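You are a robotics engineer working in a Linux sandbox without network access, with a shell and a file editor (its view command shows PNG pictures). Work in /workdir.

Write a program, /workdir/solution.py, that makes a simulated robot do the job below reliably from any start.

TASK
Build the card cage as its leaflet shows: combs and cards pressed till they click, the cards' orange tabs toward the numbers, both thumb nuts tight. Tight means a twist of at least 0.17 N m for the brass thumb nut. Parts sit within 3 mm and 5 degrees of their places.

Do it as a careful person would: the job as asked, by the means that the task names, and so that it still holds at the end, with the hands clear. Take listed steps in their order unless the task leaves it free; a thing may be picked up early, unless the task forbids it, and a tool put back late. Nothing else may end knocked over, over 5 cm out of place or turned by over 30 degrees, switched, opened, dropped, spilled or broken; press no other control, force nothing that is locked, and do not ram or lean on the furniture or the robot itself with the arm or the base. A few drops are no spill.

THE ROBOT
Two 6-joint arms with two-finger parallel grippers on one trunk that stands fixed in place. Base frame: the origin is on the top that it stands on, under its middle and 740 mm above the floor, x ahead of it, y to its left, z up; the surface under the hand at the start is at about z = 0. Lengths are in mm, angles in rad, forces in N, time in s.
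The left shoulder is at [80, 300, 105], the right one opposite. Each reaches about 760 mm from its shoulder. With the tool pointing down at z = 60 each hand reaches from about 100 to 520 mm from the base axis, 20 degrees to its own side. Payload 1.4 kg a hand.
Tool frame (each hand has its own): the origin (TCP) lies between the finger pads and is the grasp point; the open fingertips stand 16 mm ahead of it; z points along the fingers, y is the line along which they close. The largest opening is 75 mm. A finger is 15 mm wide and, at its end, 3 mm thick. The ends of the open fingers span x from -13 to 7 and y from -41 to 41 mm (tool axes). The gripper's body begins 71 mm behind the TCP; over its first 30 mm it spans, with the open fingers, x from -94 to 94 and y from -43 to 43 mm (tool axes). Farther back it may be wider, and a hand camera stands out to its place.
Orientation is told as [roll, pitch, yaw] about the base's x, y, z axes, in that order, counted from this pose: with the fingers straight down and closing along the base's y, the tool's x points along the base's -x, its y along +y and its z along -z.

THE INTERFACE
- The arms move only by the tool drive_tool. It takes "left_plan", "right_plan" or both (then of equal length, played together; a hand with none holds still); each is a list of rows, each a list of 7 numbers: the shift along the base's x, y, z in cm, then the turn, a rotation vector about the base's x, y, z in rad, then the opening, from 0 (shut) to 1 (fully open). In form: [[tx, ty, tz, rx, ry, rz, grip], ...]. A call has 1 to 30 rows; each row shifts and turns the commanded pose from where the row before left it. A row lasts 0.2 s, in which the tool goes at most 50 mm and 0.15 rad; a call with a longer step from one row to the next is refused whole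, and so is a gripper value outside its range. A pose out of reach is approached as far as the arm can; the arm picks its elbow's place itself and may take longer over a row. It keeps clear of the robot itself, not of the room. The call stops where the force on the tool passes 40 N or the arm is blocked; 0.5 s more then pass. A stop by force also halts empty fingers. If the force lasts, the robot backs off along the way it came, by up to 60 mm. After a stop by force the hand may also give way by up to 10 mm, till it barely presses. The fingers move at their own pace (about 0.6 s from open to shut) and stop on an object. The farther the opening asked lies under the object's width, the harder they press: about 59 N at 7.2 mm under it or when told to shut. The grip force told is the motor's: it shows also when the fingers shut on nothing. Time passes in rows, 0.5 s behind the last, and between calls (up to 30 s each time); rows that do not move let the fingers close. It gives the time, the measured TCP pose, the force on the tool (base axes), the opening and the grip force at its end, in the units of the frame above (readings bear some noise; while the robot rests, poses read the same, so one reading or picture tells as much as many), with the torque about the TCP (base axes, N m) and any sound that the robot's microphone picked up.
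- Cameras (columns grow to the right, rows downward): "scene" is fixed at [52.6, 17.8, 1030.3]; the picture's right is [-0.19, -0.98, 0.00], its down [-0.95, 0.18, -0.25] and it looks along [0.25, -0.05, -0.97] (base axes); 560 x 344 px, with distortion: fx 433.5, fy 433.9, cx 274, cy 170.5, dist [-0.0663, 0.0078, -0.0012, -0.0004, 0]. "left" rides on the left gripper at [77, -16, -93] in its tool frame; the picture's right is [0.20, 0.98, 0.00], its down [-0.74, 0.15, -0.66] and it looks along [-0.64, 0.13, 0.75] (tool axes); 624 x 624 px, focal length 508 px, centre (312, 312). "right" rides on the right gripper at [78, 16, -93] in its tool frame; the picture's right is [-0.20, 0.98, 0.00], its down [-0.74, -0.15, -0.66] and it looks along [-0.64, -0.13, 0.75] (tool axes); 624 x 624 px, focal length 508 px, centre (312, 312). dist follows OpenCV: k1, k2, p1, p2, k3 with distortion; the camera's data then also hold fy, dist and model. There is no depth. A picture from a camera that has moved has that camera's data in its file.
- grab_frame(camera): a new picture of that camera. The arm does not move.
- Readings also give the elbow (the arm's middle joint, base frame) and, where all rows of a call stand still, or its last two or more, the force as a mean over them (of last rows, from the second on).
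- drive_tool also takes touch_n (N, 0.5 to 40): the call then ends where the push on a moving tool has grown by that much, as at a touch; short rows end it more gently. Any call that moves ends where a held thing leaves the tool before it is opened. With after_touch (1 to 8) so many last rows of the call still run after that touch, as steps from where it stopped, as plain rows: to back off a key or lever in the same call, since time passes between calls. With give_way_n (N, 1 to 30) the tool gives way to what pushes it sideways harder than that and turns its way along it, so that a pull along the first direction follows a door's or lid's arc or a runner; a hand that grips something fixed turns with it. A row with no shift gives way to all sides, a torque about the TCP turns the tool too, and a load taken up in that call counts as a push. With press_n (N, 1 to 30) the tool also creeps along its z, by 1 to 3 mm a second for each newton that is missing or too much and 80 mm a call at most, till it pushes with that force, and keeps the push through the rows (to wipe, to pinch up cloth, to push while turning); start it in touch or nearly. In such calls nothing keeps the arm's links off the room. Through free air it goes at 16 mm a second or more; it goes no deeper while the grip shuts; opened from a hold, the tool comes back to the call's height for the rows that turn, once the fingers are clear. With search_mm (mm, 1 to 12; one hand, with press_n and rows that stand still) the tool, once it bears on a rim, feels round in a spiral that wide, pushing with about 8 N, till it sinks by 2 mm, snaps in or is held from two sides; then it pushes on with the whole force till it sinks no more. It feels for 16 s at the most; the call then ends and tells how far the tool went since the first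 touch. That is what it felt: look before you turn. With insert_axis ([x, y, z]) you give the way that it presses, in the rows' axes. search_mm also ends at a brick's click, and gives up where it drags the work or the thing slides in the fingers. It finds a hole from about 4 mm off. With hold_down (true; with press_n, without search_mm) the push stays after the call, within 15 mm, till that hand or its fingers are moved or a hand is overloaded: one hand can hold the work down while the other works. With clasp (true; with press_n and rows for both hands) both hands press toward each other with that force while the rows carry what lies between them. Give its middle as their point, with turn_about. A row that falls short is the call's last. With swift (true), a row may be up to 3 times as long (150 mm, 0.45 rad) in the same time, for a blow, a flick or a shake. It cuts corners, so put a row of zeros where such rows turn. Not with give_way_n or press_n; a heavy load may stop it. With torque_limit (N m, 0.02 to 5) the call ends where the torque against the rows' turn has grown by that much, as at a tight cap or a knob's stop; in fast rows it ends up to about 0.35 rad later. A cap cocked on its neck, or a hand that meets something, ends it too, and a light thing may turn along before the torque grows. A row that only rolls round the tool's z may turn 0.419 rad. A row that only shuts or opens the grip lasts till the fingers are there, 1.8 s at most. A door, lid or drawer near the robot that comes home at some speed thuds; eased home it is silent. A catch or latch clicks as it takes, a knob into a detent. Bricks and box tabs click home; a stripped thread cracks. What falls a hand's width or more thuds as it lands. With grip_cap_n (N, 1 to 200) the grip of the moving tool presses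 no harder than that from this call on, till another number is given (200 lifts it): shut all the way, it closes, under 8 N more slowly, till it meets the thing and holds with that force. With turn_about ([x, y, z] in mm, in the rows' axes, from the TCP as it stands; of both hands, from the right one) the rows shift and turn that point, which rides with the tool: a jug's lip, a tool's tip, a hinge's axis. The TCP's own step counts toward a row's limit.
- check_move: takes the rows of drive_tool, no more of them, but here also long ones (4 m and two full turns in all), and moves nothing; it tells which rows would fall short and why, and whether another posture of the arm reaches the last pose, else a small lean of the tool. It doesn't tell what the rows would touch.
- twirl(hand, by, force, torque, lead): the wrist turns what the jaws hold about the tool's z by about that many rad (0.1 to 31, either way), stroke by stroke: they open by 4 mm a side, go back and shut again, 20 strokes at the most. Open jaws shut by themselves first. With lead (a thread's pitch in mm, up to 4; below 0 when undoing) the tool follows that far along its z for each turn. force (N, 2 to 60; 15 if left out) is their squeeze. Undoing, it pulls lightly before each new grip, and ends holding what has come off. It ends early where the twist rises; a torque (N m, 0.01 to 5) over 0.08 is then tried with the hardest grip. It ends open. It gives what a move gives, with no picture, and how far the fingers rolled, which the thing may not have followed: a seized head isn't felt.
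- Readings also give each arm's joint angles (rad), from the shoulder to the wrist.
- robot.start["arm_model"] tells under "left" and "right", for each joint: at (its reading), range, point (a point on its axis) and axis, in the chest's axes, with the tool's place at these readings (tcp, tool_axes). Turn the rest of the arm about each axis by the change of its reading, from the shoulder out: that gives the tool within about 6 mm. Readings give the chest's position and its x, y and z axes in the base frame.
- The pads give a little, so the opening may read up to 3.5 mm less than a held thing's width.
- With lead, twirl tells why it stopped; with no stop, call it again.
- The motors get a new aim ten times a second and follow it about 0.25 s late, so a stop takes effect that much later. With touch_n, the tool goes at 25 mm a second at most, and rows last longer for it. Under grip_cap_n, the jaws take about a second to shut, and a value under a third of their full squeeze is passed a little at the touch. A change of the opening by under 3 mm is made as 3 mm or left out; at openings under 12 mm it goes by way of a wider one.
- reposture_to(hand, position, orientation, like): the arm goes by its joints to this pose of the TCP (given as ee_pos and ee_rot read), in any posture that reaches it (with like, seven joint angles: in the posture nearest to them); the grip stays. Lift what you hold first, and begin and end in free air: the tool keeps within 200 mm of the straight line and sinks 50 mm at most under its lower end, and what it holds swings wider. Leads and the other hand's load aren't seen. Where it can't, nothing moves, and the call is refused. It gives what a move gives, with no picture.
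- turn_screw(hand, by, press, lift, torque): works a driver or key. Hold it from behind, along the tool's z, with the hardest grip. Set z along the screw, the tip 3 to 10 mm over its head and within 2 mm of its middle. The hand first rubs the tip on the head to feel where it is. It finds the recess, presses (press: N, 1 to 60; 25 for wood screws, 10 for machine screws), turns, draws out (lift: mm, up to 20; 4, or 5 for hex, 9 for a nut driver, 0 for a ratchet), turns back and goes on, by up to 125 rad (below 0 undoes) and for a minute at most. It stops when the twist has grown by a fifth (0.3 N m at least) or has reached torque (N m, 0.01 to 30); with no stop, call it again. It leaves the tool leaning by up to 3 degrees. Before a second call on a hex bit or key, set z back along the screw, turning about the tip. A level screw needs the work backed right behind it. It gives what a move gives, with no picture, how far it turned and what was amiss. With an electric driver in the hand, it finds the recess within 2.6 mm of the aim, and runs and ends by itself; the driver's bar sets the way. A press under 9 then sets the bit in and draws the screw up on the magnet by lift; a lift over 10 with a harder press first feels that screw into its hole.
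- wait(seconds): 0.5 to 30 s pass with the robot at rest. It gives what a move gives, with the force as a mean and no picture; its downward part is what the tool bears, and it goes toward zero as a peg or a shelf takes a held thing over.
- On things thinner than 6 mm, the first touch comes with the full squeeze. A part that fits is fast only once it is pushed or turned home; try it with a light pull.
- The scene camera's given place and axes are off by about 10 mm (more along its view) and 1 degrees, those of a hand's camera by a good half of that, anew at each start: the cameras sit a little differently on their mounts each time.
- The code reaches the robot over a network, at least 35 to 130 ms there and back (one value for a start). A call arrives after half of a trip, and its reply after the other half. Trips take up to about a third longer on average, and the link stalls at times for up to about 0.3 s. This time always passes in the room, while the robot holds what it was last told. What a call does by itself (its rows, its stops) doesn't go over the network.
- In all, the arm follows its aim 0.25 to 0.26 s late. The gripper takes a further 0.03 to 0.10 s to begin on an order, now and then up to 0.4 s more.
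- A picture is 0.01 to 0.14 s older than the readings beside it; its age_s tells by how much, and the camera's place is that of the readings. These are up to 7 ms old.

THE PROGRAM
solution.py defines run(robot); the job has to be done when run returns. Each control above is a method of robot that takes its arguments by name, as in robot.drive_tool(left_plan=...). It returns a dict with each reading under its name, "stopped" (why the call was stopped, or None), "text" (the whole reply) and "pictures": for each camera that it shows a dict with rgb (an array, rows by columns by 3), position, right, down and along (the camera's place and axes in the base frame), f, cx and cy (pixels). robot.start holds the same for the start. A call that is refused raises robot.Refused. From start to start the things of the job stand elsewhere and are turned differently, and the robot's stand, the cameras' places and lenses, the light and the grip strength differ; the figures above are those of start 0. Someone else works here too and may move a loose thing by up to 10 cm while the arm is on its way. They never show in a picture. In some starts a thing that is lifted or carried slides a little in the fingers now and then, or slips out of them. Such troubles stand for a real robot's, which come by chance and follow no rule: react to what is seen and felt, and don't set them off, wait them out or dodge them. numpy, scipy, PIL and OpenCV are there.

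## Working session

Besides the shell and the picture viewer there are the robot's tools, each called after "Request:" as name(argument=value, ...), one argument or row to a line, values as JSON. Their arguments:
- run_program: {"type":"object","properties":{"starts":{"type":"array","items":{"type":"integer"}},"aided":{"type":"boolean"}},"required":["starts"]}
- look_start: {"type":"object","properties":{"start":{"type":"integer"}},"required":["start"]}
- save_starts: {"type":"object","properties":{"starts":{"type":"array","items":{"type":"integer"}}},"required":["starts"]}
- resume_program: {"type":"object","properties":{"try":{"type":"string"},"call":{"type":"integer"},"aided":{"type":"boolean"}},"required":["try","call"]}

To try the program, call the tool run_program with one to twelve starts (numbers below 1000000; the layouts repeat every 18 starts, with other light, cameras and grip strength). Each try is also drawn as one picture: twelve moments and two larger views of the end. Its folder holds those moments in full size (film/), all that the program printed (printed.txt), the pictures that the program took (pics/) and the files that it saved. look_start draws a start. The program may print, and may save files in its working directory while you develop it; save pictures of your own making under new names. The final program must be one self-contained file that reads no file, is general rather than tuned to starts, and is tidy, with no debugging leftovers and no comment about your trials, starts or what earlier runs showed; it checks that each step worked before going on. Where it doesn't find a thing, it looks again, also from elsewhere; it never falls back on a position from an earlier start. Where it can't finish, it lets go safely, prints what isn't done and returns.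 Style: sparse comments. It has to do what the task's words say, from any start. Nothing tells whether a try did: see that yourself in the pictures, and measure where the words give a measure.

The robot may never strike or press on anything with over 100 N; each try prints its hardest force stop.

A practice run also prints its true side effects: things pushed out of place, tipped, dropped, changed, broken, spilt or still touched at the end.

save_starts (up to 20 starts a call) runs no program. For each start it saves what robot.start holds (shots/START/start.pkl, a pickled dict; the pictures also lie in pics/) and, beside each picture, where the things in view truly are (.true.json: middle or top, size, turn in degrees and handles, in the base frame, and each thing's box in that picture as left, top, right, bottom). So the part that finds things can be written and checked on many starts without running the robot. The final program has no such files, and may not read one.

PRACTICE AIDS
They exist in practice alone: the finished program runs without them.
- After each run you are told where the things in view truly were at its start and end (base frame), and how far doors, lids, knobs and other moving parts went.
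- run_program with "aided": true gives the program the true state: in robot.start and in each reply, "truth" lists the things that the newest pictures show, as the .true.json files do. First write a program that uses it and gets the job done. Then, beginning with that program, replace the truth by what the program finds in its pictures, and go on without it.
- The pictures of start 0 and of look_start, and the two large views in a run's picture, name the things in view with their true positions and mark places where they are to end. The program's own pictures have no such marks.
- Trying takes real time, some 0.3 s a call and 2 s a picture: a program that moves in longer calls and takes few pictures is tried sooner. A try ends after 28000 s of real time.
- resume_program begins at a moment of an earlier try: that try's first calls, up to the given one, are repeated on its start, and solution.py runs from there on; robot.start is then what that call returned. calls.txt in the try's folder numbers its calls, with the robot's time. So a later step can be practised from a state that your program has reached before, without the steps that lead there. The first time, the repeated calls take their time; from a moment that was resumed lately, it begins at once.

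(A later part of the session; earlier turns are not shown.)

```bash
cd /workdir && cat lib/l_handle.py
```

```text
# ---------------------------------------------------------------- handling parts

IN_HAND = spread([2.5, .7, 2.5], [.02, .04, .02])
SLID = spread([9, 1, 7], [.03, .15, .03])
AT_REST = spread([3, 3, 1.5], [.02, .02, .03])
CREEP = spread([.4, .1, .4], [.002, .005, .002])


def watch(cell, *arms):
    """Looks at the part in work with some arms' cameras; tells whether any saw it."""
    return any([cell.sight(cell.observe(arm), cell.part) for arm in arms])


def tally(shape, M, views, others):
    """How many points of a shape's outline some views show about M, and how many they miss."""
    fits = [Fit(shape, M, CAMERA_DOUBT, [view], others, (9, 5, 3)) for view in views]
    return sum(fit.found for fit in fits), sum(fit.count - fit.found for fit in fits)


def better(shape, M, rivals, views, others):
    """The one of some rival poses in which a shape shows clearly better than at M; or None."""
    found, missed = tally(shape, M, views, others)
    merit, M = max(((np.subtract(*tally(shape, N, views, others)), N) for N in rivals), key=first)
    return M if merit > max(found - missed, 0) + max(12, .25 * (found + missed)) else None


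def slid_to(shape, M, tool, views, others):
    """Where a held shape shows clearly better than at M, having slid or swung between the pads; or None."""
    found, missed = tally(shape, M, views, others)
    if found > 3 * missed + 10:
        return None
    closing, axes = tool[:3, 1], np.kron(np.eye(2), tool[:3, :3])
    starts = [moved(M, by * unit(closing * closing[2] - UP)) for by in (0, 10, 20, 30)]
    starts += [pivot(rotv(by * closing), at(tool, FINGERTIP / 2)) @ M for by in (.25, -.25, .5, -.5)]
    poses = [refine(shape, N, axes @ spread([4, .7, 4], [.02, .1, .02]) @ axes.T, views, others)[1] for N in starts]
    return better(shape, M, poses, views, others)


def lose(cell, part):
    for arm in cell.arms:
        arm.held = None
    cell.things.remove(part)
    cell.part = None
    raise Trouble('the %s is not where it was' % part.name)


def inspect(cell, points, arms):
    """Close views of some points, from several sides."""
    middle, views = points.mean(0), []
    for arm in sorted(arms, key=lambda arm: -middle[1] * SIGN[arm.side]):
        while len(views) < 3 and (view := cell.glance(arm, points, 140 + norm(points - middle).max(), views)):
            views.append(view)
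    return views


def seek(cell, part):
    """Looks for a part round its last known place, and then all over the table."""
    cell.things, cell.part = [thing for thing in cell.things if thing is not part], None
    for arm in cell.arms:
        arm.park()
        arm.open(75)
    low, high = patch(cell, y=(-365, 420))
    rounds, views, best = [((low, high), 3), ((low, high), 5)], [], (0, None)
    size = norm(part.shape.high - part.shape.low) / 2

    def around(M, reach):
        middle = np.clip(at(M, part.shape.middle)[:2], low, high)
        return np.maximum(middle - reach, low), np.minimum(middle + reach, high)

    if part.M is not None:
        rounds = [(around(part.M, size + 70), 2), (around(part.M, size + 150), 3)] + rounds
    for k, (corners, times) in enumerate(rounds):
        quality, M = hunt(cell, part, cell.scan(*corners, times, views), *corners)
        if quality > .25:
            views += inspect(cell, at(M, part.shape.balls[::4, :3]), cell.arms)
            best = max(best, hunt(cell, part, views, *around(M, size + 40), hints=[M]), key=first)
        if best[0] > .66 - .08 * k:
            sunk = max(0, -at(best[1], part.shape.corners)[:, 2].min())
            part.M, part.fresh, part.doubtful = moved(best[1], sunk * UP), True, True
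            return cell.add(part)
    raise Trouble('the %s is nowhere to be seen' % part.name)


def examine(cell, part):
    """Holds a part up before the other hand's camera, to find anew how it sits in the fingers."""
    arm, part.doubtful = cell.holder(part), False
    arm.other.park()
    arm.other.open(75)
    arm.move(ik(arm.side, T(Rz(-.6 * SIGN[arm.side]) @ DOWN @ Ry(-.6), [250, 110 * SIGN[arm.side], 230])))
    views = [cell.observe(arm), *inspect(cell, at(part.M, part.shape.balls[::4, :3]), [arm.other])]
    reach = norm(part.shape.high - part.shape.low) / 2 + 25
    low, high = part.centre - reach, part.centre + reach
    quality, M = hunt(cell, part, views, low[:2], high[:2], np.arange(low[2], high[2], 4))
    pads = np.array([[*at(arm.tool, FINGERTIP / 2), 0]])
    if quality > .5 and box_distances(pads, [(M @ N, half) for N, half in part.shape.bulk]) < 12:
        if better(part.shape, part.M, [M], views, cell.scenery(part)) is not None:
            relabel(arm, inv(M) @ arm.tool)
    cell.focus(part, IN_HAND)
    locate(cell, arm)


def drag(cell, part):
    """Presses shut fingers on a fallen part and draws it toward the open table; tells whether there was a way to."""
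    way = None if stand_of(cell, part) else way_to_drag(cell, part)
    if not way:
        return False
    arm, tools = way
    arm.other.park()
    arm.open(0)
    arm.move(arm.solve(moved(tools[0], LIFT * UP)))
    planned = part.centre
    cell.focus(part, AT_REST)
    watch(cell, arm)
    tools = [moved(tool, part.centre - planned) for tool in tools]
    arm.glide(moved(tools[0], 10 * UP))
    arm.settle(moved(tools[0], 10 * UP))
    if arm.glide(moved(tools[0], -10 * UP), 2, touch_n=5)['stopped']:
        for _ in range(2):
            arm.push(8, at(arm.tool, FINGERTIP))
    height, swept = gap(arm.tool, tools[0])[2], []
    for tool in tools[3::3] + tools[-1:] * 2:
        stopped = arm.glide(moved(tool, height * UP), 5, touch_n=16)['stopped']
        swept.append(moved(part.M, gap(arm.tool, tools[0])[:3] * (1, 1, 0)))
        if stopped:
            break
    for _ in range(3):
        arm.push(0, at(arm.tool, FINGERTIP))
    arm.glide(moved(arm.tool, LIFT * UP))
    boxes = [(M @ N, half) for M in swept for N, half in part.shape.bulk]
    shifted = [part] + [thing for thing in cell.things if thing.kind is NUTS and thing is not part and not thing.done
                        and box_distances(np.array([[*thing.centre, 0]]), boxes) < 18]
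    course = [part.centre + gap(tool, tools[0])[:3] for tool in tools]
    part.M, part.misses = swept[len(swept) // 2], []
    for thing in shifted:
        seek(cell, thing)
    part.snags += course[norm(course - part.centre).argmin() + 2:][:1]
    return True


def gripping(arm, hold):
    return max(.2, hold.width - 5) < arm.width < hold.width + 5


def check_grip(cell, arm):
    if not gripping(arm, arm.hold):
        lose(cell, arm.held)


def locate(cell, *eyes):
    """Finds anew how a held part sits between the fingers."""
    part, arm = cell.part, cell.holder(cell.part)
    check_grip(cell, arm)
    cell.cov[PART, PART] += CREEP
    views = [cell.observe(eye) for eye in eyes]
    if (M := slid_to(part.shape, part.M, arm.tool, views, cell.scenery(part))) is not None:
        relabel(arm, inv(M) @ arm.tool)
        cell.focus(part, IN_HAND)
    views.sort(key=lambda view: -np.subtract(*tally(part.shape, part.M, [view], cell.scenery(part))))
    if any([cell.sight(view, part) for view in views]):
        return True
    cell.focus(part, IN_HAND)
    return any([cell.sight(view, part) for view in views])


def reach_for(cell, part, hold):
    """Brings open fingers round a part, guided by their camera, and shuts them."""
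    arm, stand, planned = hold.arm, stand_of(cell, part), part.M

    def goal(away=0):
        return back(part.M @ hold.G @ hold.askew, away)

    def advance(away, step):
        stopped = arm.glide(goal(away), step, touch_n=12)['stopped']
        if stopped and gap(goal(away), arm.tool)[:3] @ arm.tool[:3, 2] > 2.5:
            raise Trouble('the hand met something')

    part.misses.append((arm, goal()))
    arm.open(hold.width + hold.spare)
    arm.move(arm.solve(goal(APPROACH)))
    if cell.holder(part):
        cell.forget(arm.slack, spread(4, .012))
    else:
        cell.focus(part, AT_REST)
    shown = cell.shown(arm.camera(arm.q), at(part.M, part.shape.balls[:, :3]), cell.scenery(part) + arm.covers())
    trusted, part.fresh = part.fresh or cell.holder(part) or shown.mean() < .3, False
    seen = watch(cell, arm)
    if not (seen or trusted) or not cell.holder(part) and norm(gap(part.M, planned)[:3]) > 12:
        lose(cell, part)
    if stand:
        stand.M = part.M
    advance(18, 5)
    arm.settle(goal(18))
    if not (watch(cell, arm) or seen) and cell.holder(part) and len(part.misses) < 3:
        raise Trouble('the other hand does not see the %s' % part.name)
    arm.settle(goal(18), 1)
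    advance(1.5, 4)
    arm.settle(goal(), 1, tries=2)
    if hold.width > EDGEWISE and arm.glide(goal(-8), 1.5, touch_n=6)['stopped']:
        for _ in range(2):
            arm.push(6, at(arm.tool, FINGERTIP))
    arm.shut(25 if hold.width > EDGEWISE else 200)


def seize(cell, part, hold):
    arm = hold.arm
    arm.other.park()
    reach_for(cell, part, hold)
    if not gripping(arm, hold):
        lose(cell, part)
    deeper = at(inv(part.M @ hold.G), arm.tool[:3, 3])[2] * (hold.width > EDGEWISE)
    arm.held, arm.hold, arm.G, part.home = part, hold, hold.G @ T(p=deeper * UP), part.M
    cell.focus(part, IN_HAND)


def take(cell, part, hold):
    arm, height = hold.arm, rise(cell, part)
    seize(cell, part, hold)
    part.clicked = False
    arm.glide(moved(arm.tool, 12 * UP), 3)
    arm.glide(moved(arm.tool, (height - 12) * UP))
    locate(cell, arm)
    part.misses, part.snags, part.tries = [], [], 0


def let_go(arm, spare):
    arm.held = None
    arm.open(arm.hold.width + spare)
    withdraw(arm, APPROACH)


def withdraw(arm, by):
    """Backs the fingers off as far as the arm can, up to some length."""
    for length in (by, by * .7, by * .4):
        if ease(arm, [back(arm.tool, length)], -.02):
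            arm.glide(back(arm.tool, 10), 3)
            arm.glide(back(arm.tool, length - 10))
            return


def hand_over(cell, part, q, hold):
    giver, taker = cell.holder(part), hold.arm
    taker.park()
    giver.move(q)
    locate(cell, giver)
    reach_for(cell, part, hold)
    if not gripping(taker, hold):
        raise Trouble('the other hand missed the %s' % part.name)
    taker.held, taker.hold, taker.G, part.misses = part, hold, hold.G, []
    let_go(giver, 20)
    giver.park()
    cell.focus(part, IN_HAND)
    locate(cell, taker)


def relabel(arm, G):
    """Counts a held part as the likeness of itself that G holds."""
    arm.G, arm.held.M = G, arm.tool @ inv(G)


def relax(arm, force=3):
    """Leaves just a light, straight push on a held part."""
    for _ in range(4):
        arm.push(force, arm.held.centre)
        if norm(arm.force - force * UP) < 5:
            break


def set_down(cell, part, starts, preferred=()):
    """Puts a part on the open table, picking it up first if need be: in a steady pose, or else as it comes."""
    def ending(hold, place):
        return best_hold(hold.arm, part, place, Grasp(0, hold.G, hold.width), LIFT, (14, 8))

    starts = (starts or ways_to_take(cell, part, 2))[:4]
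    if not starts:
        cell.things.remove(part)  # it may lie otherwise than it seemed
        raise Trouble('no hand gets at the %s' % part.name)
    steady = [*preferred, *free_places(cell, part, part.kind.lies)]
    if not cell.holder(part):
        take(cell, part, next((hold for place in steady for hold in starts if ending(hold, place)), starts[0]))
    hold, = first_holds(cell, part)
    arm, M = hold.arm, T(DOWN @ Ry(-.2)) @ inv(hold.G)
    lowest = min(at(M, part.shape.corners)[:, 2].min(), -19)
    rough = free_places(cell, part, [moved(M, -at(M, part.shape.middle) * (1, 1, 0) - lowest * UP)])
    for k, place in enumerate(steady + rough):
        if end := ending(hold, place):
            break
    else:
        raise Trouble('no place for the %s' % part.name)
    relabel(arm, end.G)
    arm.move(arm.solve(moved(place, 30 * UP) @ arm.G))
    locate(cell, arm)
    arm.settle(moved(place, 20 * UP) @ arm.G)
    arm.glide(moved(place, -3 * UP) @ arm.G, 3, touch_n=7)
    relax(arm)
    let_go(arm, end.spare)
    part.M, part.hemmed = T(place[:3, :3], [*part.M[:2, 3], place[2, 3]]), None
    if k >= len(steady):
        seek(cell, part)


def fetch(cell, part, goal):
    """Gets a part into a hand that can put it at a goal; gives that arm."""
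    for _ in range(10):
        arm = cell.holder(part)
        if arm and part.doubtful:
            examine(cell, part)
        starts, dear = first_holds(cell, part), 6 - 1.5 * len(part.misses)
        if part.kind is NUTS:  # it tips over when dragged
            starts, dear = starts or ways_to_take(cell, part, len(NUTS.likes)), np.inf
        if not arm and all(hold.cost > dear for hold in starts) and drag(cell, part):
            continue
        way = None if arm and part.tries > 2 else plan(cell, part, starts, goal)
        if not way:
            set_down(cell, part, starts)
        elif not arm:
            take(cell, part, way.first)
        elif way.meeting:
            hand_over(cell, part, *way.meeting)
        else:
            relabel(arm, way.last.G)
            arm.hold = way.last
            return arm
    raise Trouble('no hold on the %s will do' % part.name)


def recover(cell):
    """Frees both hands after a mishap."""
    for arm in cell.arms:
        if arm.held and not gripping(arm, arm.hold):
            with contextlib.suppress(Trouble):
                lose(cell, arm.held)
    for arm in sorted(cell.arms, key=lambda arm: bool(arm.held)):
        with contextlib.suppress(Trouble):
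            if arm.held:
                arm.held.doubtful = True
                for _ in range(6):
                    if arm.clearance([arm.q], load=arm.load).min() < 10:
                        arm.glide(moved(arm.tool, 20 * UP), 4, touch_n=20)
            elif arm.clearance([arm.q]).min() < 12:
                if not arm.grip:
                    arm.open(arm.width + 10)
                withdraw(arm, APPROACH)
```

```bash
cd /workdir && cat lib/m_job.py
```

```text
# ---------------------------------------------------------------- the job

FORCES = (10, 16, 22, 26, 30, 34, 37, 40, 46)
TIGHT, LEAD = .3, .8


def offset(part, goal):
    """How far a part is beside a goal, and how far above it."""
    d = at(inv(goal) @ part.M, part.kind.points) - part.kind.points
    return norm(d[:, :2]).max(), d[:, 2].mean()


def seated(part, goal):
    """Whether a part is home in its seat; counts it as the likeness nearest to it."""
    part.M = min((part.M @ like for like in part.kind.likes), key=lambda M: norm(gap(M, goal)[3:]))
    beside, above = offset(part, goal)
    upright = part.M[:3, 2] @ goal[:3, 2] > np.cos(.1)
    return beside < 3 and above < part.kind.seated and upright and part.clicked >= part.kind.clicks


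def second_eye(cell, arm, part, goal, tools):
    """Sets the other arm's camera to watch a part and its seat from the side; gives the arms that see them."""
    def alike(C, q):
        return 2 * abs(C[:3, 2] @ mine) + 2 * (part.tries - 1) * RNG.random()

    corners, mine = box(*zip(part.shape.low, part.shape.high)), arm.camera(arm.q)[:3, 2]
    rim = at(cell.cage.M, box((-48, 48), (-108, 108), [36]))
    points = np.vstack([at(part.M, corners), at(goal, corners[1::2]), rim])
    aimed = cell.aim(arm.other, points, 200, alike, ignore=[part], passing=[arm.solve(tool) for tool in tools])
    return [arm.other, arm] if aimed else [arm]


def follow(cell, eyes):
    if not locate(cell, *eyes):
        raise Trouble('the %s is not to be seen in the hand' % cell.part.name)


def line_up(cell, eyes, goal, within):
    arm = eyes[-1]
    for k in range(7):
        beside, above = offset(arm.held, goal)
        if beside < within * (1 + k / 8) and abs(above) < 2.2:
            return
        arm.glide(goal @ arm.G, 4, **({'touch_n': 10} if above > 5 else {}))
        arm.settle(goal @ arm.G, .6, at(inv(arm.G), arm.held.kind.points), 3)
        follow(cell, eyes)
    raise Trouble('the %s does not line up' % arm.held.name)


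def enter(cell, eyes, goal):
    """Lowers a held part into its seat, centring it again where it meets a rim; tells whether it got in."""
    arm, part, misses = eyes[-1], cell.part, 0
    for _ in range(8):
        height = max(-3, offset(part, goal)[1] - 32)
        arm.glide(moved(goal, height * UP) @ arm.G, 2.5, touch_n=8)
        follow(cell, eyes)
        beside, above = offset(part, goal)
        if above > part.kind.caught or beside > part.kind.play:
            misses += 1
            if misses == 3:
                return False
            arm.settle(moved(goal, (above - .3) * UP) @ arm.G, .5, at(inv(arm.G), part.kind.points), 3)
        elif above < 7.5:
            break
    return offset(part, goal)[1] < part.kind.caught


def press(arm):
    """Pushes a held part down ever harder, till it clicks; a first, slanting grip only starts it."""
    part = arm.held
    for force in FORCES[:1] if lean(arm.tool) > SLANT and not part.started else FORCES:
        if part.clicked or arm.push(force, at(part.M, np.mean(part.kind.points, 0)))['stopped']:
            break


def release(cell, eyes, goal):
    """Lets go of the part in work and looks where it stays."""
    arm, part = eyes[-1], cell.part
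    relax(arm)
    let_go(arm, arm.hold.spare)
    views, others = [cell.observe(eye) for eye in eyes], cell.scenery(part)
    poses = [goal] + [moved(goal, max(0, offset(part, goal)[1]) * UP)] * (not part.clicked)
    part.M = max(poses, key=lambda M: np.subtract(*tally(part.shape, M, views, others)))
    for doubt in (spread(1.5, .015), spread(4, .08)):
        cell.focus(part, doubt)
        if any([cell.sight(view, part) for view in views]) or part.clicked:
            return
    lose(cell, part)


def insert(cell, arm, goal):
    """Carries a held part to its seat, puts it in, lets go and checks it."""
    part, kind = arm.held, arm.held.kind
    hover = moved(goal, (kind.stages[0][0] + 10) * UP)
    arm.other.park()
    arm.other.open(75)
    arm.move(arm.solve(hover @ arm.G))
    eyes = second_eye(cell, arm, part, goal, [goal @ arm.G, back(goal @ arm.G, APPROACH)])
    cell.focus(part, SLID)
    follow(cell, eyes)
    room = room_for(arm, part, [arm.solve(moved(goal, 2 * UP) @ arm.G)], arm.width)
    if room < .5 or not ease(arm, [goal @ arm.G, hover @ arm.G], 0):
        raise Trouble('the %s has slid in the fingers' % part.name)
    for attempt in range(4):
        aim = moved(goal, RNG.normal(0, .3 * attempt, 3) * (1, 1, 0))
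        for height, within in kind.stages[-1 if attempt else 0:]:
            line_up(cell, eyes, moved(aim, height * UP), within)
        if enter(cell, eyes, aim):
            break
        arm.glide(moved(arm.tool, 5 * UP), 3)
    else:
        raise Trouble('the %s does not go in' % part.name)
    if kind.clicks:
        press(arm)
    else:
        relax(arm, 7)
    release(cell, eyes, goal)


def stroke(arm, nut, holds, hard):
    """Turns a nut briskly under a light grip, or slowly to the full twist; tells whether the twist ended it."""
    G = holds[0].G
    arm.settle(nut.M @ G, 1)
    arm.shut(200 if hard else 12)
    if not gripping(arm, holds[0]):
        raise Trouble('the fingers missed the nut')
    start, span = arm.tool @ inv(G), (len(holds) - 1) * 2 * PI / 48
    angles = np.linspace(0, min(span, .6), 30) if hard else np.linspace(0, span, len(holds))
    qs = [arm.solve(moved(start, -(LEAD * a / 2 / PI + .5) * UP) @ T(Rz(-a)) @ G) for a in angles]
    ended = arm.play(qs, torque_limit=TIGHT if hard else .12)['stopped'] or hard and arm.torque @ UP > TIGHT
    arm.open(holds[0].width + 10)
    return bool(ended)


def tighten(cell, nut, goal):
    """Runs a nut down its stud till it is snug, and then tightens it till it twice withstands the full twist."""
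    nut.M = moved(goal, offset(nut, goal)[1] * UP)
    holds = turning_holds(cell, nut)
    arm, ended = holds[0].arm, 0
    arm.hold = holds[0]
    arm.other.park()
    arm.open(holds[0].width + 12)
    arm.move(arm.solve(back(nut.M @ holds[0].G, APPROACH)))
    cell.observe(arm)
    arm.glide(back(nut.M @ holds[0].G, 18))
    for k in range(30 + 600 // len(holds)):
        if k % 3 == 0 or ended == 1:
            cell.focus(nut, spread([.5, .5, 1.5], .005))
            watch(cell, arm)
            nut.M = moved(goal, max(0, offset(nut, goal)[1]) * UP)
        ended = ended + 1 if stroke(arm, nut, holds, ended > 0) else 0
        if ended == 3:
            break
        behind = [hold for hold in holds if gap(arm.tool, nut.M @ hold.G)[5] < .05]
        arm.play([arm.solve(nut.M @ hold.G) for hold in holds[len(behind) - 1::-1]])
    withdraw(arm, APPROACH)
    if ended < 3 or offset(nut, goal)[1] > 2.5:
        raise Trouble('the nut does not get tight')


def choose(cell, spares, goals):
    """The one of some like parts that had best go in first."""
    def cost(order):
        places, total = [part.M for part in order], 0
        for part, goal in zip(order, goals):
            way = plan(cell, part, first_holds(cell, part), goal)
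            total, part.M = total + (way.cost if way else 20), goal
        for part, M in zip(order, places):
            part.M = M
        return total

    known = [part for part in spares if part in cell.things]
    return min(itertools.permutations(known), key=cost)[0] if len(known) > 1 else (known or spares)[0]


def rescue_nuts(cell):
    """Moves nuts into the open that the growing cage would shut in."""
    for nut in [thing for thing in cell.things if thing.kind is NUTS]:
        if nut.hemmed is None:
            nut.hemmed = hemmed_in(cell, nut)
        if nut.hemmed > 3 and (starts := [hold for hold in first_holds(cell, nut) if hold.cost < nut.hemmed - 1]):
            set_down(cell, nut, starts)


def persist(cell, action, attempts=10):
    for left in range(attempts)[::-1]:
        try:
            return action()
        except (Trouble, cell.robot.Refused) as trouble:
            recover(cell)
            if not left:
                raise Trouble(trouble) from None
            print('trying again:', trouble)


def fit(cell, part, goal):
    """Gets a part into its seat, from wherever it is."""
    if part not in cell.things:
        seek(cell, part)
        if seated(part, goal):
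            return
    arm = fetch(cell, part, goal)
    part.tries += 1
    insert(cell, arm, goal)
    part.started = True
    if not seated(part, goal):
        raise Trouble('the %s is not home yet' % part.name)


def do_step(cell, parts, k):
    name, shape, kind, seat = STEPS[k]
    if kind in (COMBS, CARD_KIND):
        with contextlib.suppress(Trouble):
            persist(cell, lambda: rescue_nuts(cell), 3)
    goals = [cell.cage.M @ step[3] for step in STEPS[k:] if step[0] == name]
    part = choose(cell, [part for part in parts if part.name == name and not part.done], goals)
    persist(cell, lambda: fit(cell, part, goals[0]))
    if kind is NUTS:
        persist(cell, lambda: tighten(cell, part, goals[0]), 3)
    part.M, part.done, cell.part = goals[0], True, None
    if kind is COMBS:
        cell.things.remove(part)
        cell.cage.shape = cell.cage.shape.joined(shape, seat)


def run(robot):
    cell, k = Cell(robot), 0
    try:
        parts = explore(cell)
        for k in range(len(STEPS)):
            do_step(cell, parts, k)
    except (Trouble, robot.Refused) as trouble:
        print('Stopped: %s. Not done: %s.' % (trouble, ', '.join(step[0] for step in STEPS[k:])))
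    for arm in cell.arms:
        with contextlib.suppress(Trouble, robot.Refused):
            if arm.held:
                set_down(cell, arm.held, first_holds(cell, arm.held), [arm.held.home])
        with contextlib.suppress(Trouble, robot.Refused):
            arm.park()
```

```bash
cd /workdir && cat lib/e_vision.py lib/f_find.py
```

```text
# ---------------------------------------------------------------- pictures

def camera_pose(picture):
    axes = np.array([picture['right'], picture['down'], picture['along']]).T
    return T(Rotation.from_matrix(axes).as_matrix(), picture['position'])


class View:
    """A picture with its camera's pose; `covers` are the (shape, pose) pairs of the robot that hide part of it."""

    def __init__(self, picture, C, white, covers=()):
        self.picture, self.C, self.white, self.covers = picture, C, white, list(covers)
        self.f, self.c = picture['f'], np.array([picture['cx'], picture['cy']]) - .5
        raw = cv2.GaussianBlur(picture['rgb'].astype(np.float32), (0, 0), .7)
        glare = (ramp(raw.max(-1), 243, 253) * ramp(raw.min(-1), 200, 220))[..., None]
        self.rgb = np.float32((1 - glare) * raw / white + glare * (raw / white).mean(-1, keepdims=True) * GLARE)
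        self.size = np.array(self.rgb.shape[1::-1])

    @property
    def eye(self):
        return self.C[:3, 3]

    def project(self, X):
        local = (X - self.eye) @ self.C[:3, :3]
        return local[..., :2] / np.maximum(local[..., 2:], 1) * self.f + self.c

    def rays(self, U):
        flat = (np.asarray(U, float) - self.c) / self.f
        return unit(np.concatenate([flat, np.ones_like(flat[..., :1])], -1)) @ self.C[:3, :3].T

    def sample(self, U):
        U = U.astype(np.float32)
        return cv2.remap(self.rgb, U[..., 0], U[..., 1], cv2.INTER_LINEAR, borderMode=cv2.BORDER_REPLICATE)

    def tones(self):
        return tone(cv2.resize(self.rgb, None, fx=.5, fy=.5, interpolation=cv2.INTER_AREA))

    def within(self, U, rim=3):
        return ((U > rim) & (U < self.size - 1 - rim)).all(-1)


def cast(things, eye, D):
    far, colour = np.full(len(D), np.inf), np.full(len(D), NOTHING)
    for shape, M in things:
        t, code = shape.cast(at(inv(M), eye), D @ M[:3, :3])
        hit = t < far
        far[hit], colour[hit] = t[hit], code[hit]
    return far, colour


def outline(view, shape, M, others):
    """The points of a shape's outline that a view should show, their normals, and the colours on both sides."""
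    eye = unit(at(inv(M), view.eye) - shape.P)
    d1, d2, mark = (eye * shape.n1).sum(1), (eye * shape.n2).sum(1), shape.outside >= 0
    X = at(M, shape.P)
    U = view.project(X)
    i = np.nonzero(np.where(mark, d1 > .3, (d1 - shape.sheen) * (d2 - shape.sheen) < 0) & view.within(U, 4))[0]
    X, U, mark = X[i], U[i], mark[i]
    if not len(i):
        return i, U, i, i
    N = unit(view.project(X + .3 * shape.tangent[i] @ M[:3, :3].T) - U)[:, ::-1] * [-1, 1]
    out = np.where(mark[:, None], shape.n2[i], shape.n1[i] + shape.n2[i]) @ M[:3, :3].T
    N *= np.where(((view.project(X + .1 * out) - U) * N).sum(1) < 0, -1, 1)[:, None]
    rays = view.rays(np.vstack([U + k * N for k in (0, -1.5, 1.5, 3)]))
    far, colour = (a.reshape(4, -1) for a in cast([(shape, M), *others, *view.covers], view.eye, rays))
    distance = norm(X - view.eye)
    outside = np.where(mark, shape.outside[i], colour[2])
    clutter = distance + np.where(shape.inside[i] == CODE['black'], 200, 3)  # black does not show against a hand
    ok = (far[0] > distance - .7) & (far[2:] > distance - 4).all(0) & ((colour != HIDDEN) | (far > clutter))[:3].all(0)
    ok &= mark | (colour[1] == shape.inside[i]) & (outside != shape.inside[i])
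    return i[ok], N[ok], shape.inside[i][ok], np.where(outside == CODE['paper'], 0, np.maximum(outside, 0))[ok]


def edges(view, U, N, inside, outside, reach):
    """For each point, the offsets along its normal and how much each looks like the expected edge."""
    t = np.arange(-reach - 3, reach + 4)
    line = U[:, None] + t[:, None] * N[:, None]
    P = sum(view.sample(line + k * (N[:, ::-1] * [1, -1])[:, None]) for k in (-1.2, 0, 1.2)) / 3
    g = norm(P[:, :-2] - P[:, 2:])
    a, b, c = g[:, 1:-3], g[:, 2:-2], g[:, 3:-1]
    before, after = (P[:, :-6] + P[:, 1:-5]) / 2, (P[:, 6:] + P[:, 5:-1]) / 2
    q = np.zeros_like(b)
    for k, m in set(zip(inside, outside)):
        rows = (inside == k) & (outside == m)
        inner, outer = tone(before[rows]), tone(after[rows])
        behind = np.maximum(likeness(m, outer), .5 * ramp(outer[2], .35, .2))
        glint = .5 * ramp((before[rows] * view.white).max(-1), 235, 250) * (k == CODE['brass'])
        q[rows] = np.maximum(likeness(k, inner), glint) * behind * (1 - .8 * likeness(k, outer) * (k != CODE['other']))
    q *= (b >= a) & (b > c) & view.within(line[:, 3:-3], 2)
    faint = .012 + .03 * P[:, 3:-3].mean(-1)
    return t[3:-3] + np.clip(.5 * (a - c) / np.minimum(a - 2 * b + c, -1e-6), -.5, .5), q * b * b / (b * b + faint ** 2)


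class Fit:
    """A shape's pose from its edges in some views, with M0 and cov as what was known before."""

    def __init__(self, shape, M0, cov, views, others=(), reach=(12, 6, 3), start=None):
        M, W0 = M0 if start is None else start, np.linalg.inv(cov)
        for R in reach:
            data = []
            for view in views:
                i, N, inside, outside = outline(view, shape, M, others)
                if len(i) > 2:
                    U = view.project(at(M, shape.P[i]))
                    data.append((view, shape.P[i], N, U, *edges(view, U, N, inside, outside, R)))
            for sigma in np.maximum(R * np.array([.7, .5, .35, .25, .17]), .7):
                H, g, self.found, self.count = W0.copy(), -W0 @ gap(M, M0), 0, 0
                for view, P, N, U, t, q in data:
                    X = at(M, P)
                    V = view.project(X)
                    r = t - ((V - U) * N).sum(1)[:, None]
                    w = q * np.exp(-.5 * (r / sigma) ** 2)
                    r, w = (w * r).sum(1) / (w.sum(1) + 1e-9), w.sum(1) / (w.sum(1) + .15)
                    G = np.stack([((view.project(X + .1 * e) - V) * N).sum(1) * 10 for e in np.eye(3)], 1)
                    J = np.hstack([G, np.cross(X - M[:3, 3], G)])
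                    weighted = J.T * w / (1.5 ** 2 + (sigma / 2) ** 2)
                    H += weighted @ J
                    g += weighted @ r
                    self.found += (w > .5).sum()
                    self.count += len(w)
                M = nudge(M, np.linalg.solve(H, g))
        self.M, self.cov, self.share = M, np.linalg.inv(H), self.found / max(self.count, 1)


def shifts(shape, M, view, others, radius, most=1):
    """The picture shifts, within a radius, that best lay a shape's outline on edges."""
    i, N, inside, outside = outline(view, shape, M, others)
    if len(i) < 6:
        return [np.zeros(2)]
    q = edges(view, view.project(at(M, shape.P[i])), N, inside, outside, int(radius * 1.42) + 2)[1]
    q = cv2.GaussianBlur(cv2.dilate(q, np.ones((1, 3))), (0, 1), 2)
    S = np.array(list(itertools.product(range(-radius, radius + 1, 2), repeat=2)), float)
    score = q[np.arange(len(i)), np.rint(S @ N.T).astype(int) + q.shape[1] // 2].mean(1)
    best = []
    for _ in range(most):
        best.append(S[score.argmax()])
        score[norm(S - best[-1]) < 12] = 0
    return best


def slid(M, shape, view, pixels):
    """M moved across a view by so many pixels."""
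    depth = (at(M, shape.middle) - view.eye) @ view.C[:3, 2]
    return moved(M, view.C[:3, :2] @ (pixels / view.f) * depth)


def search(shape, M, cov, view, others):
    """The best fit in one view, looked for as widely as the doubt about the pose asks."""
    def merit(fit):
        return fit.found - (fit.count - fit.found + gap(fit.M, M) @ np.linalg.solve(cov, gap(fit.M, M))) / 2

    doubt = np.sqrt(cov.diagonal()[:3].sum()) * view.f / norm(at(M, shape.middle) - view.eye)
    fits = [Fit(shape, M, cov, [view], others, (9, 5, 3))]
    if doubt > 7:
        starts = [slid(M, shape, view, s) for s in shifts(shape, M, view, others, int(min(80, doubt * 2)), 4)]
        starts += [starts[0] @ T(p=[0, y, 0]) for y in (PITCH, -PITCH) if doubt > 30 and shape.high[1] > 100]
        fits += [Fit(shape, M, cov, [view], others, (16, 9, 5, 3), start) for start in starts]
    return max(fits, key=merit)


def table_white(views):
    """The colour of the lit table top in front of the robot."""
    grid, found = box(np.arange(60, 330, 6), np.arange(-340, 340, 6), [0]), []
    for view in views:
        U = view.project(grid)
        free = view.within(U) & np.isinf(cast(view.covers, view.eye, unit(grid - view.eye))[0])
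        found += list(view.picture['rgb'][tuple(np.rint(U[free]).astype(int).T[::-1])] + .1)
    value = np.mean(found, 1)
    hues = np.array(found) / value[:, None]
    return hues[(norm(hues - np.median(hues, 0)) < .05) & (value > 60)].mean(0) * np.percentile(value, 65)


# ---------------------------------------------------------------- finding things

GRID, COARSE = 2.5, 156
CAMERA_DOUBT = spread(2.2, .008)


def refine(shape, M, cov, views, others):
    """Fits a shape in the views that show it best, each with its own camera error; gives share found and pose."""
    def worth(view):
        U = view.project(at(M, shape.P[outline(view, shape, M, others)[0]]))
        return len(U) * np.linalg.det(np.cov(U.T) + np.eye(2)) ** .3 if len(U) > 8 else 0

    near = [view for view in views if view.within(view.project(at(M, shape.corners[::3]))).any()]
    fits = []
    for view in sorted(near, key=worth, reverse=True)[:6]:
        if fits and worth(view) == 0:
            break
        S = cov + CAMERA_DOUBT
        fits.append(fit := search(shape, M, S, view, others))
        if fit.share > .5:
            gain = cov @ np.linalg.inv(S)
            M, cov = nudge(M, gain @ gap(fit.M, M)), cov - gain @ (S - fit.cov) @ gain.T
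    shares = sorted(fit.found / (fit.count + 3) for fit in fits) or [0]
    return np.average(shares, weights=np.linspace(1, 2, len(shares))), M


class Plan:
    """A patch of the table seen from above: maps of how well some views agree on a colour at a height."""

    def __init__(self, views, low, high, scenery):
        self.views, self.low, self.known = views, np.array(low, float), {}
        self.size = tuple(((np.array(high) - low) / GRID).astype(int)[::-1])
        self.ground = np.stack(np.meshgrid(*map(np.arange, self.size))[::-1], -1) * GRID + self.low
        for view in views:
            self.known[view] = (np.full(COARSE ** 2, np.inf), np.full(COARSE ** 2, NOTHING))
            self.cover(view.covers, [view])
        self.cover(scenery)

    def cover(self, things, views=None):
        """Notes known things, which hide what lies behind them and explain their own colour."""
        self.layers = {}
        shares = (np.stack(np.meshgrid(np.arange(COARSE), np.arange(COARSE)), -1).reshape(-1, 2) + .5) / COARSE
        for view in views or self.views:
            far, colour = cast(things, view.eye, view.rays(shares * view.size - .5))
            nearest, colours = self.known[view]
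            colours[far < nearest] = colour[far < nearest]
            np.minimum(nearest, far, out=nearest)

    def layer(self, code, z):
        if (code, z) not in self.layers:
            X, total, weight = np.dstack([self.ground, np.full(self.size[::-1], z)]).astype(np.float32), 0, .5
            for view in self.views:
                far, colour = (a.reshape(COARSE, -1) for a in self.known[view])
                explained = np.isin(colour, (code, HIDDEN, CODE['paper']))
                far = cv2.erode(np.where(explained, 0, np.minimum(far, 900)).astype(np.float32), np.ones((3, 3)))
                U = ((view.project(X) + .5) / view.size).astype(np.float32)
                like, far = (cv2.remap(a, U * len(a) - .5, None, cv2.INTER_LINEAR)
                             for a in (likeness(code, view.tones).astype(np.float32), far))
                distance = norm(X - view.eye)
                trust = (distance < far + 9) * ramp(distance, 750, 250)
                total, weight = total + trust * like, weight + trust
            self.layers[code, z] = (total / weight).astype(np.float32)
        return self.layers[code, z]

    def candidates(self, shape, rest, turns, most, taken=()):
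        """The best poses, with their scores, for a shape that rests in a given way and is turned by one of `turns`."""
        corners = at(rest, shape.corners)
        low, high = corners.min(0), corners.max(0)
        reach = np.arange(-(n := int(norm(corners[:, :2]).max() / GRID) + 5), n + 1) * GRID
        slices = []
        for share in (.6,) if high[2] - low[2] < 25 else (.3, .6, .93):
            z = round(low[2] + share * (high[2] - low[2]))
            X = at(inv(rest), box(reach, reach, [z]))
            masks = {}
            for E, code, _, _ in shape.parts:
                masks[code] = masks.get(code, False) | ((X @ E[:, :3].T + E[:, 3]).max(1) < 1.4).reshape(len(reach), -1)
            for code, mask in masks.items():
                if code > 0 and code != CODE['grey'] and mask.any():
                    inner, outer = (cv2.dilate(np.float32(mask), np.ones((k, k))) for k in (3, 9))
                    kernel = mask / mask.sum() - .6 * (outer - inner) / (outer - inner).sum()
                    slices.append((self.layer(code, z), np.float32(kernel)))
        scores = []
        for turn in turns:
            A = cv2.getRotationMatrix2D((n, n), np.degrees(turn), 1)
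            turned = [(layer, cv2.warpAffine(kernel, A, kernel.shape)) for layer, kernel in slices]
            scores.append(sum(cv2.filter2D(layer, -1, kernel, borderType=cv2.BORDER_CONSTANT)
                              for layer, kernel in turned) / len(slices))
        best, turn, found = np.max(scores, 0), np.argmax(scores, 0), []
        for M, half in taken:
            best[(np.abs((self.ground - M[:2, 3]) @ M[:2, :2]) < half).all(-1)] = 0
        for _ in range(most):
            spot = np.unravel_index(best.argmax(), best.shape)
            found.append((best[spot], T(Rz(turns[turn[spot]]), [*self.ground[spot], 0]) @ rest))
            best[norm(self.ground - self.ground[spot]) < 10 + n * GRID * .4] = 0
        return found

    def evidence(self, view, codes, main):
        """Maps of how much each pixel speaks for some colours rather than for what is known, and of the free depth."""
        size = view.tones[0].shape
        far, colour = (cv2.resize(np.float32(a).reshape(COARSE, -1), size, interpolation=0) for a in self.known[view])
        expected = np.zeros(size)
        for code in set(np.unique(colour).astype(int)) - {NOTHING}:
            like = 1 if code in (HIDDEN, CODE['paper']) else likeness(code, view.tones)
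            expected = np.maximum(expected, like * cv2.dilate(np.uint8(colour == code), np.ones((7, 7))))
        leads = [like - np.maximum(expected, 1 - like) for like in (likeness(code, view.tones) for code in codes)]
        against = 1 if main == CODE['black'] else .4  # shade and reflections take colours away, but add black
        maps = [cv2.GaussianBlur(np.float32(np.maximum(lead, against * lead)), (0, 0), 1.5) for lead in leads]
        far[[0, -1]] = far[:, [0, -1]] = 0
        return np.array(maps), far

    def poses(self, shape, levels):
        """The best poses for a shape that may lie or lean in any way, with the area in mm² that speaks for each."""
        points, normals, codes = shape.skin
        main, body = codes[0], points[codes == codes[0]]
        middle = (body.min(0) + body.max(0)) / 2
        points = points - middle
        codes, channel = np.unique(codes, return_inverse=True)
        evidence = {view: self.evidence(view, codes, main) for view in self.views}
        corners = box(*zip(shape.low, shape.high)) - middle

        def score(R, p):
            p[:, 2] = np.maximum(p[:, 2], -(R[:, 2] @ corners.T).min(1) - 3)
            total = np.zeros(len(R))
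            for view, (maps, far) in evidence.items():
                i = np.nonzero(view.within(view.project(p), -150))[0]
                distance = norm(p[i] - view.eye)
                facing = np.float32(np.einsum('ni,nij->nj', unit(view.eye - p[i]), R[i])) @ normals.T
                x, y, z = (np.float32(R[i].transpose(0, 2, 1) @ axis) @ points.T
                           + np.float32((p[i] - view.eye) @ axis)[:, None] for axis in view.C[:3, :3].T)
                scale = np.float32(view.f / 2) / np.maximum(z, 1)
                u, v = (np.clip(a * scale + np.float32(c / 2), 0, len(far) - 1).astype(int)
                        for a, c in zip((x, y), view.c))
                seen = (facing > 0) & (x * x + y * y + z * z < (far[v, u] + 4) ** 2)
                total[i] += (maps[channel, v, u] * facing * seen).sum(1) * ramp(distance, 750, 250)
            return total

        def tilts(sizes):
            return Rotation.from_rotvec(RNG.normal(size=(len(sizes), 3)) * sizes[:, None]).as_matrix()

        n, volume = 24000, np.float64([self.layer(main, z) for z in levels]).ravel() + 1e-3
        seeds = [RNG.choice(len(odds), n // 2, p=odds / odds.sum()) for odds in (volume ** 2, volume ** 6)]
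        level, spot = np.divmod(np.ravel(seeds), np.prod(self.size))
        p = np.c_[self.ground.reshape(-1, 2)[spot], levels[level]]
        R = Rotation.from_rotvec(RNG.uniform(-PI, PI, (n, 1)) * UP).as_matrix() @ tilts(RNG.random(n) ** 2 * .7)
        R = R @ Rotation.create_group('O').as_matrix()[RNG.integers(24, size=n)]
        best, flips = score(R, p), Rotation.create_group('D2').as_matrix()
        for most_kept, rounds, size in ((2000, 15, 14), (500, 60, 9), (160, 150, 6)):
            cells = collections.defaultdict(itertools.count)
            keep = [k for k in np.argsort(-best) if next(cells[tuple(p[k] // 30)]) < most_kept / 12][:most_kept]
            R, p, best, n = R[keep], p[keep], best[keep], len(keep)
            for k in range(rounds):
                sizes = size * RNG.random(n) ** 1.5
                flip = flips[RNG.integers(4, size=n) * (k % 3 == 0)]
                S = tilts(sizes / norm(points).max() * RNG.uniform(0, 2, n)) @ R @ flip
                q = p + RNG.normal(size=(n, 3)) * (sizes * RNG.random(n))[:, None]
                gained = (new := score(S, q)) > best
                R[gained], p[gained], best[gained] = S[gained], q[gained], new[gained]
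        found = []
        for k in np.argsort(-best):
            M = T(R[k], p[k]) @ T(p=-middle)
            if all(norm(at(M, shape.skin[0])[:, None] - at(N, shape.skin[0])).min(1).mean() > 7 for _, N in found):
                found.append((best[k], M))
        return found
```

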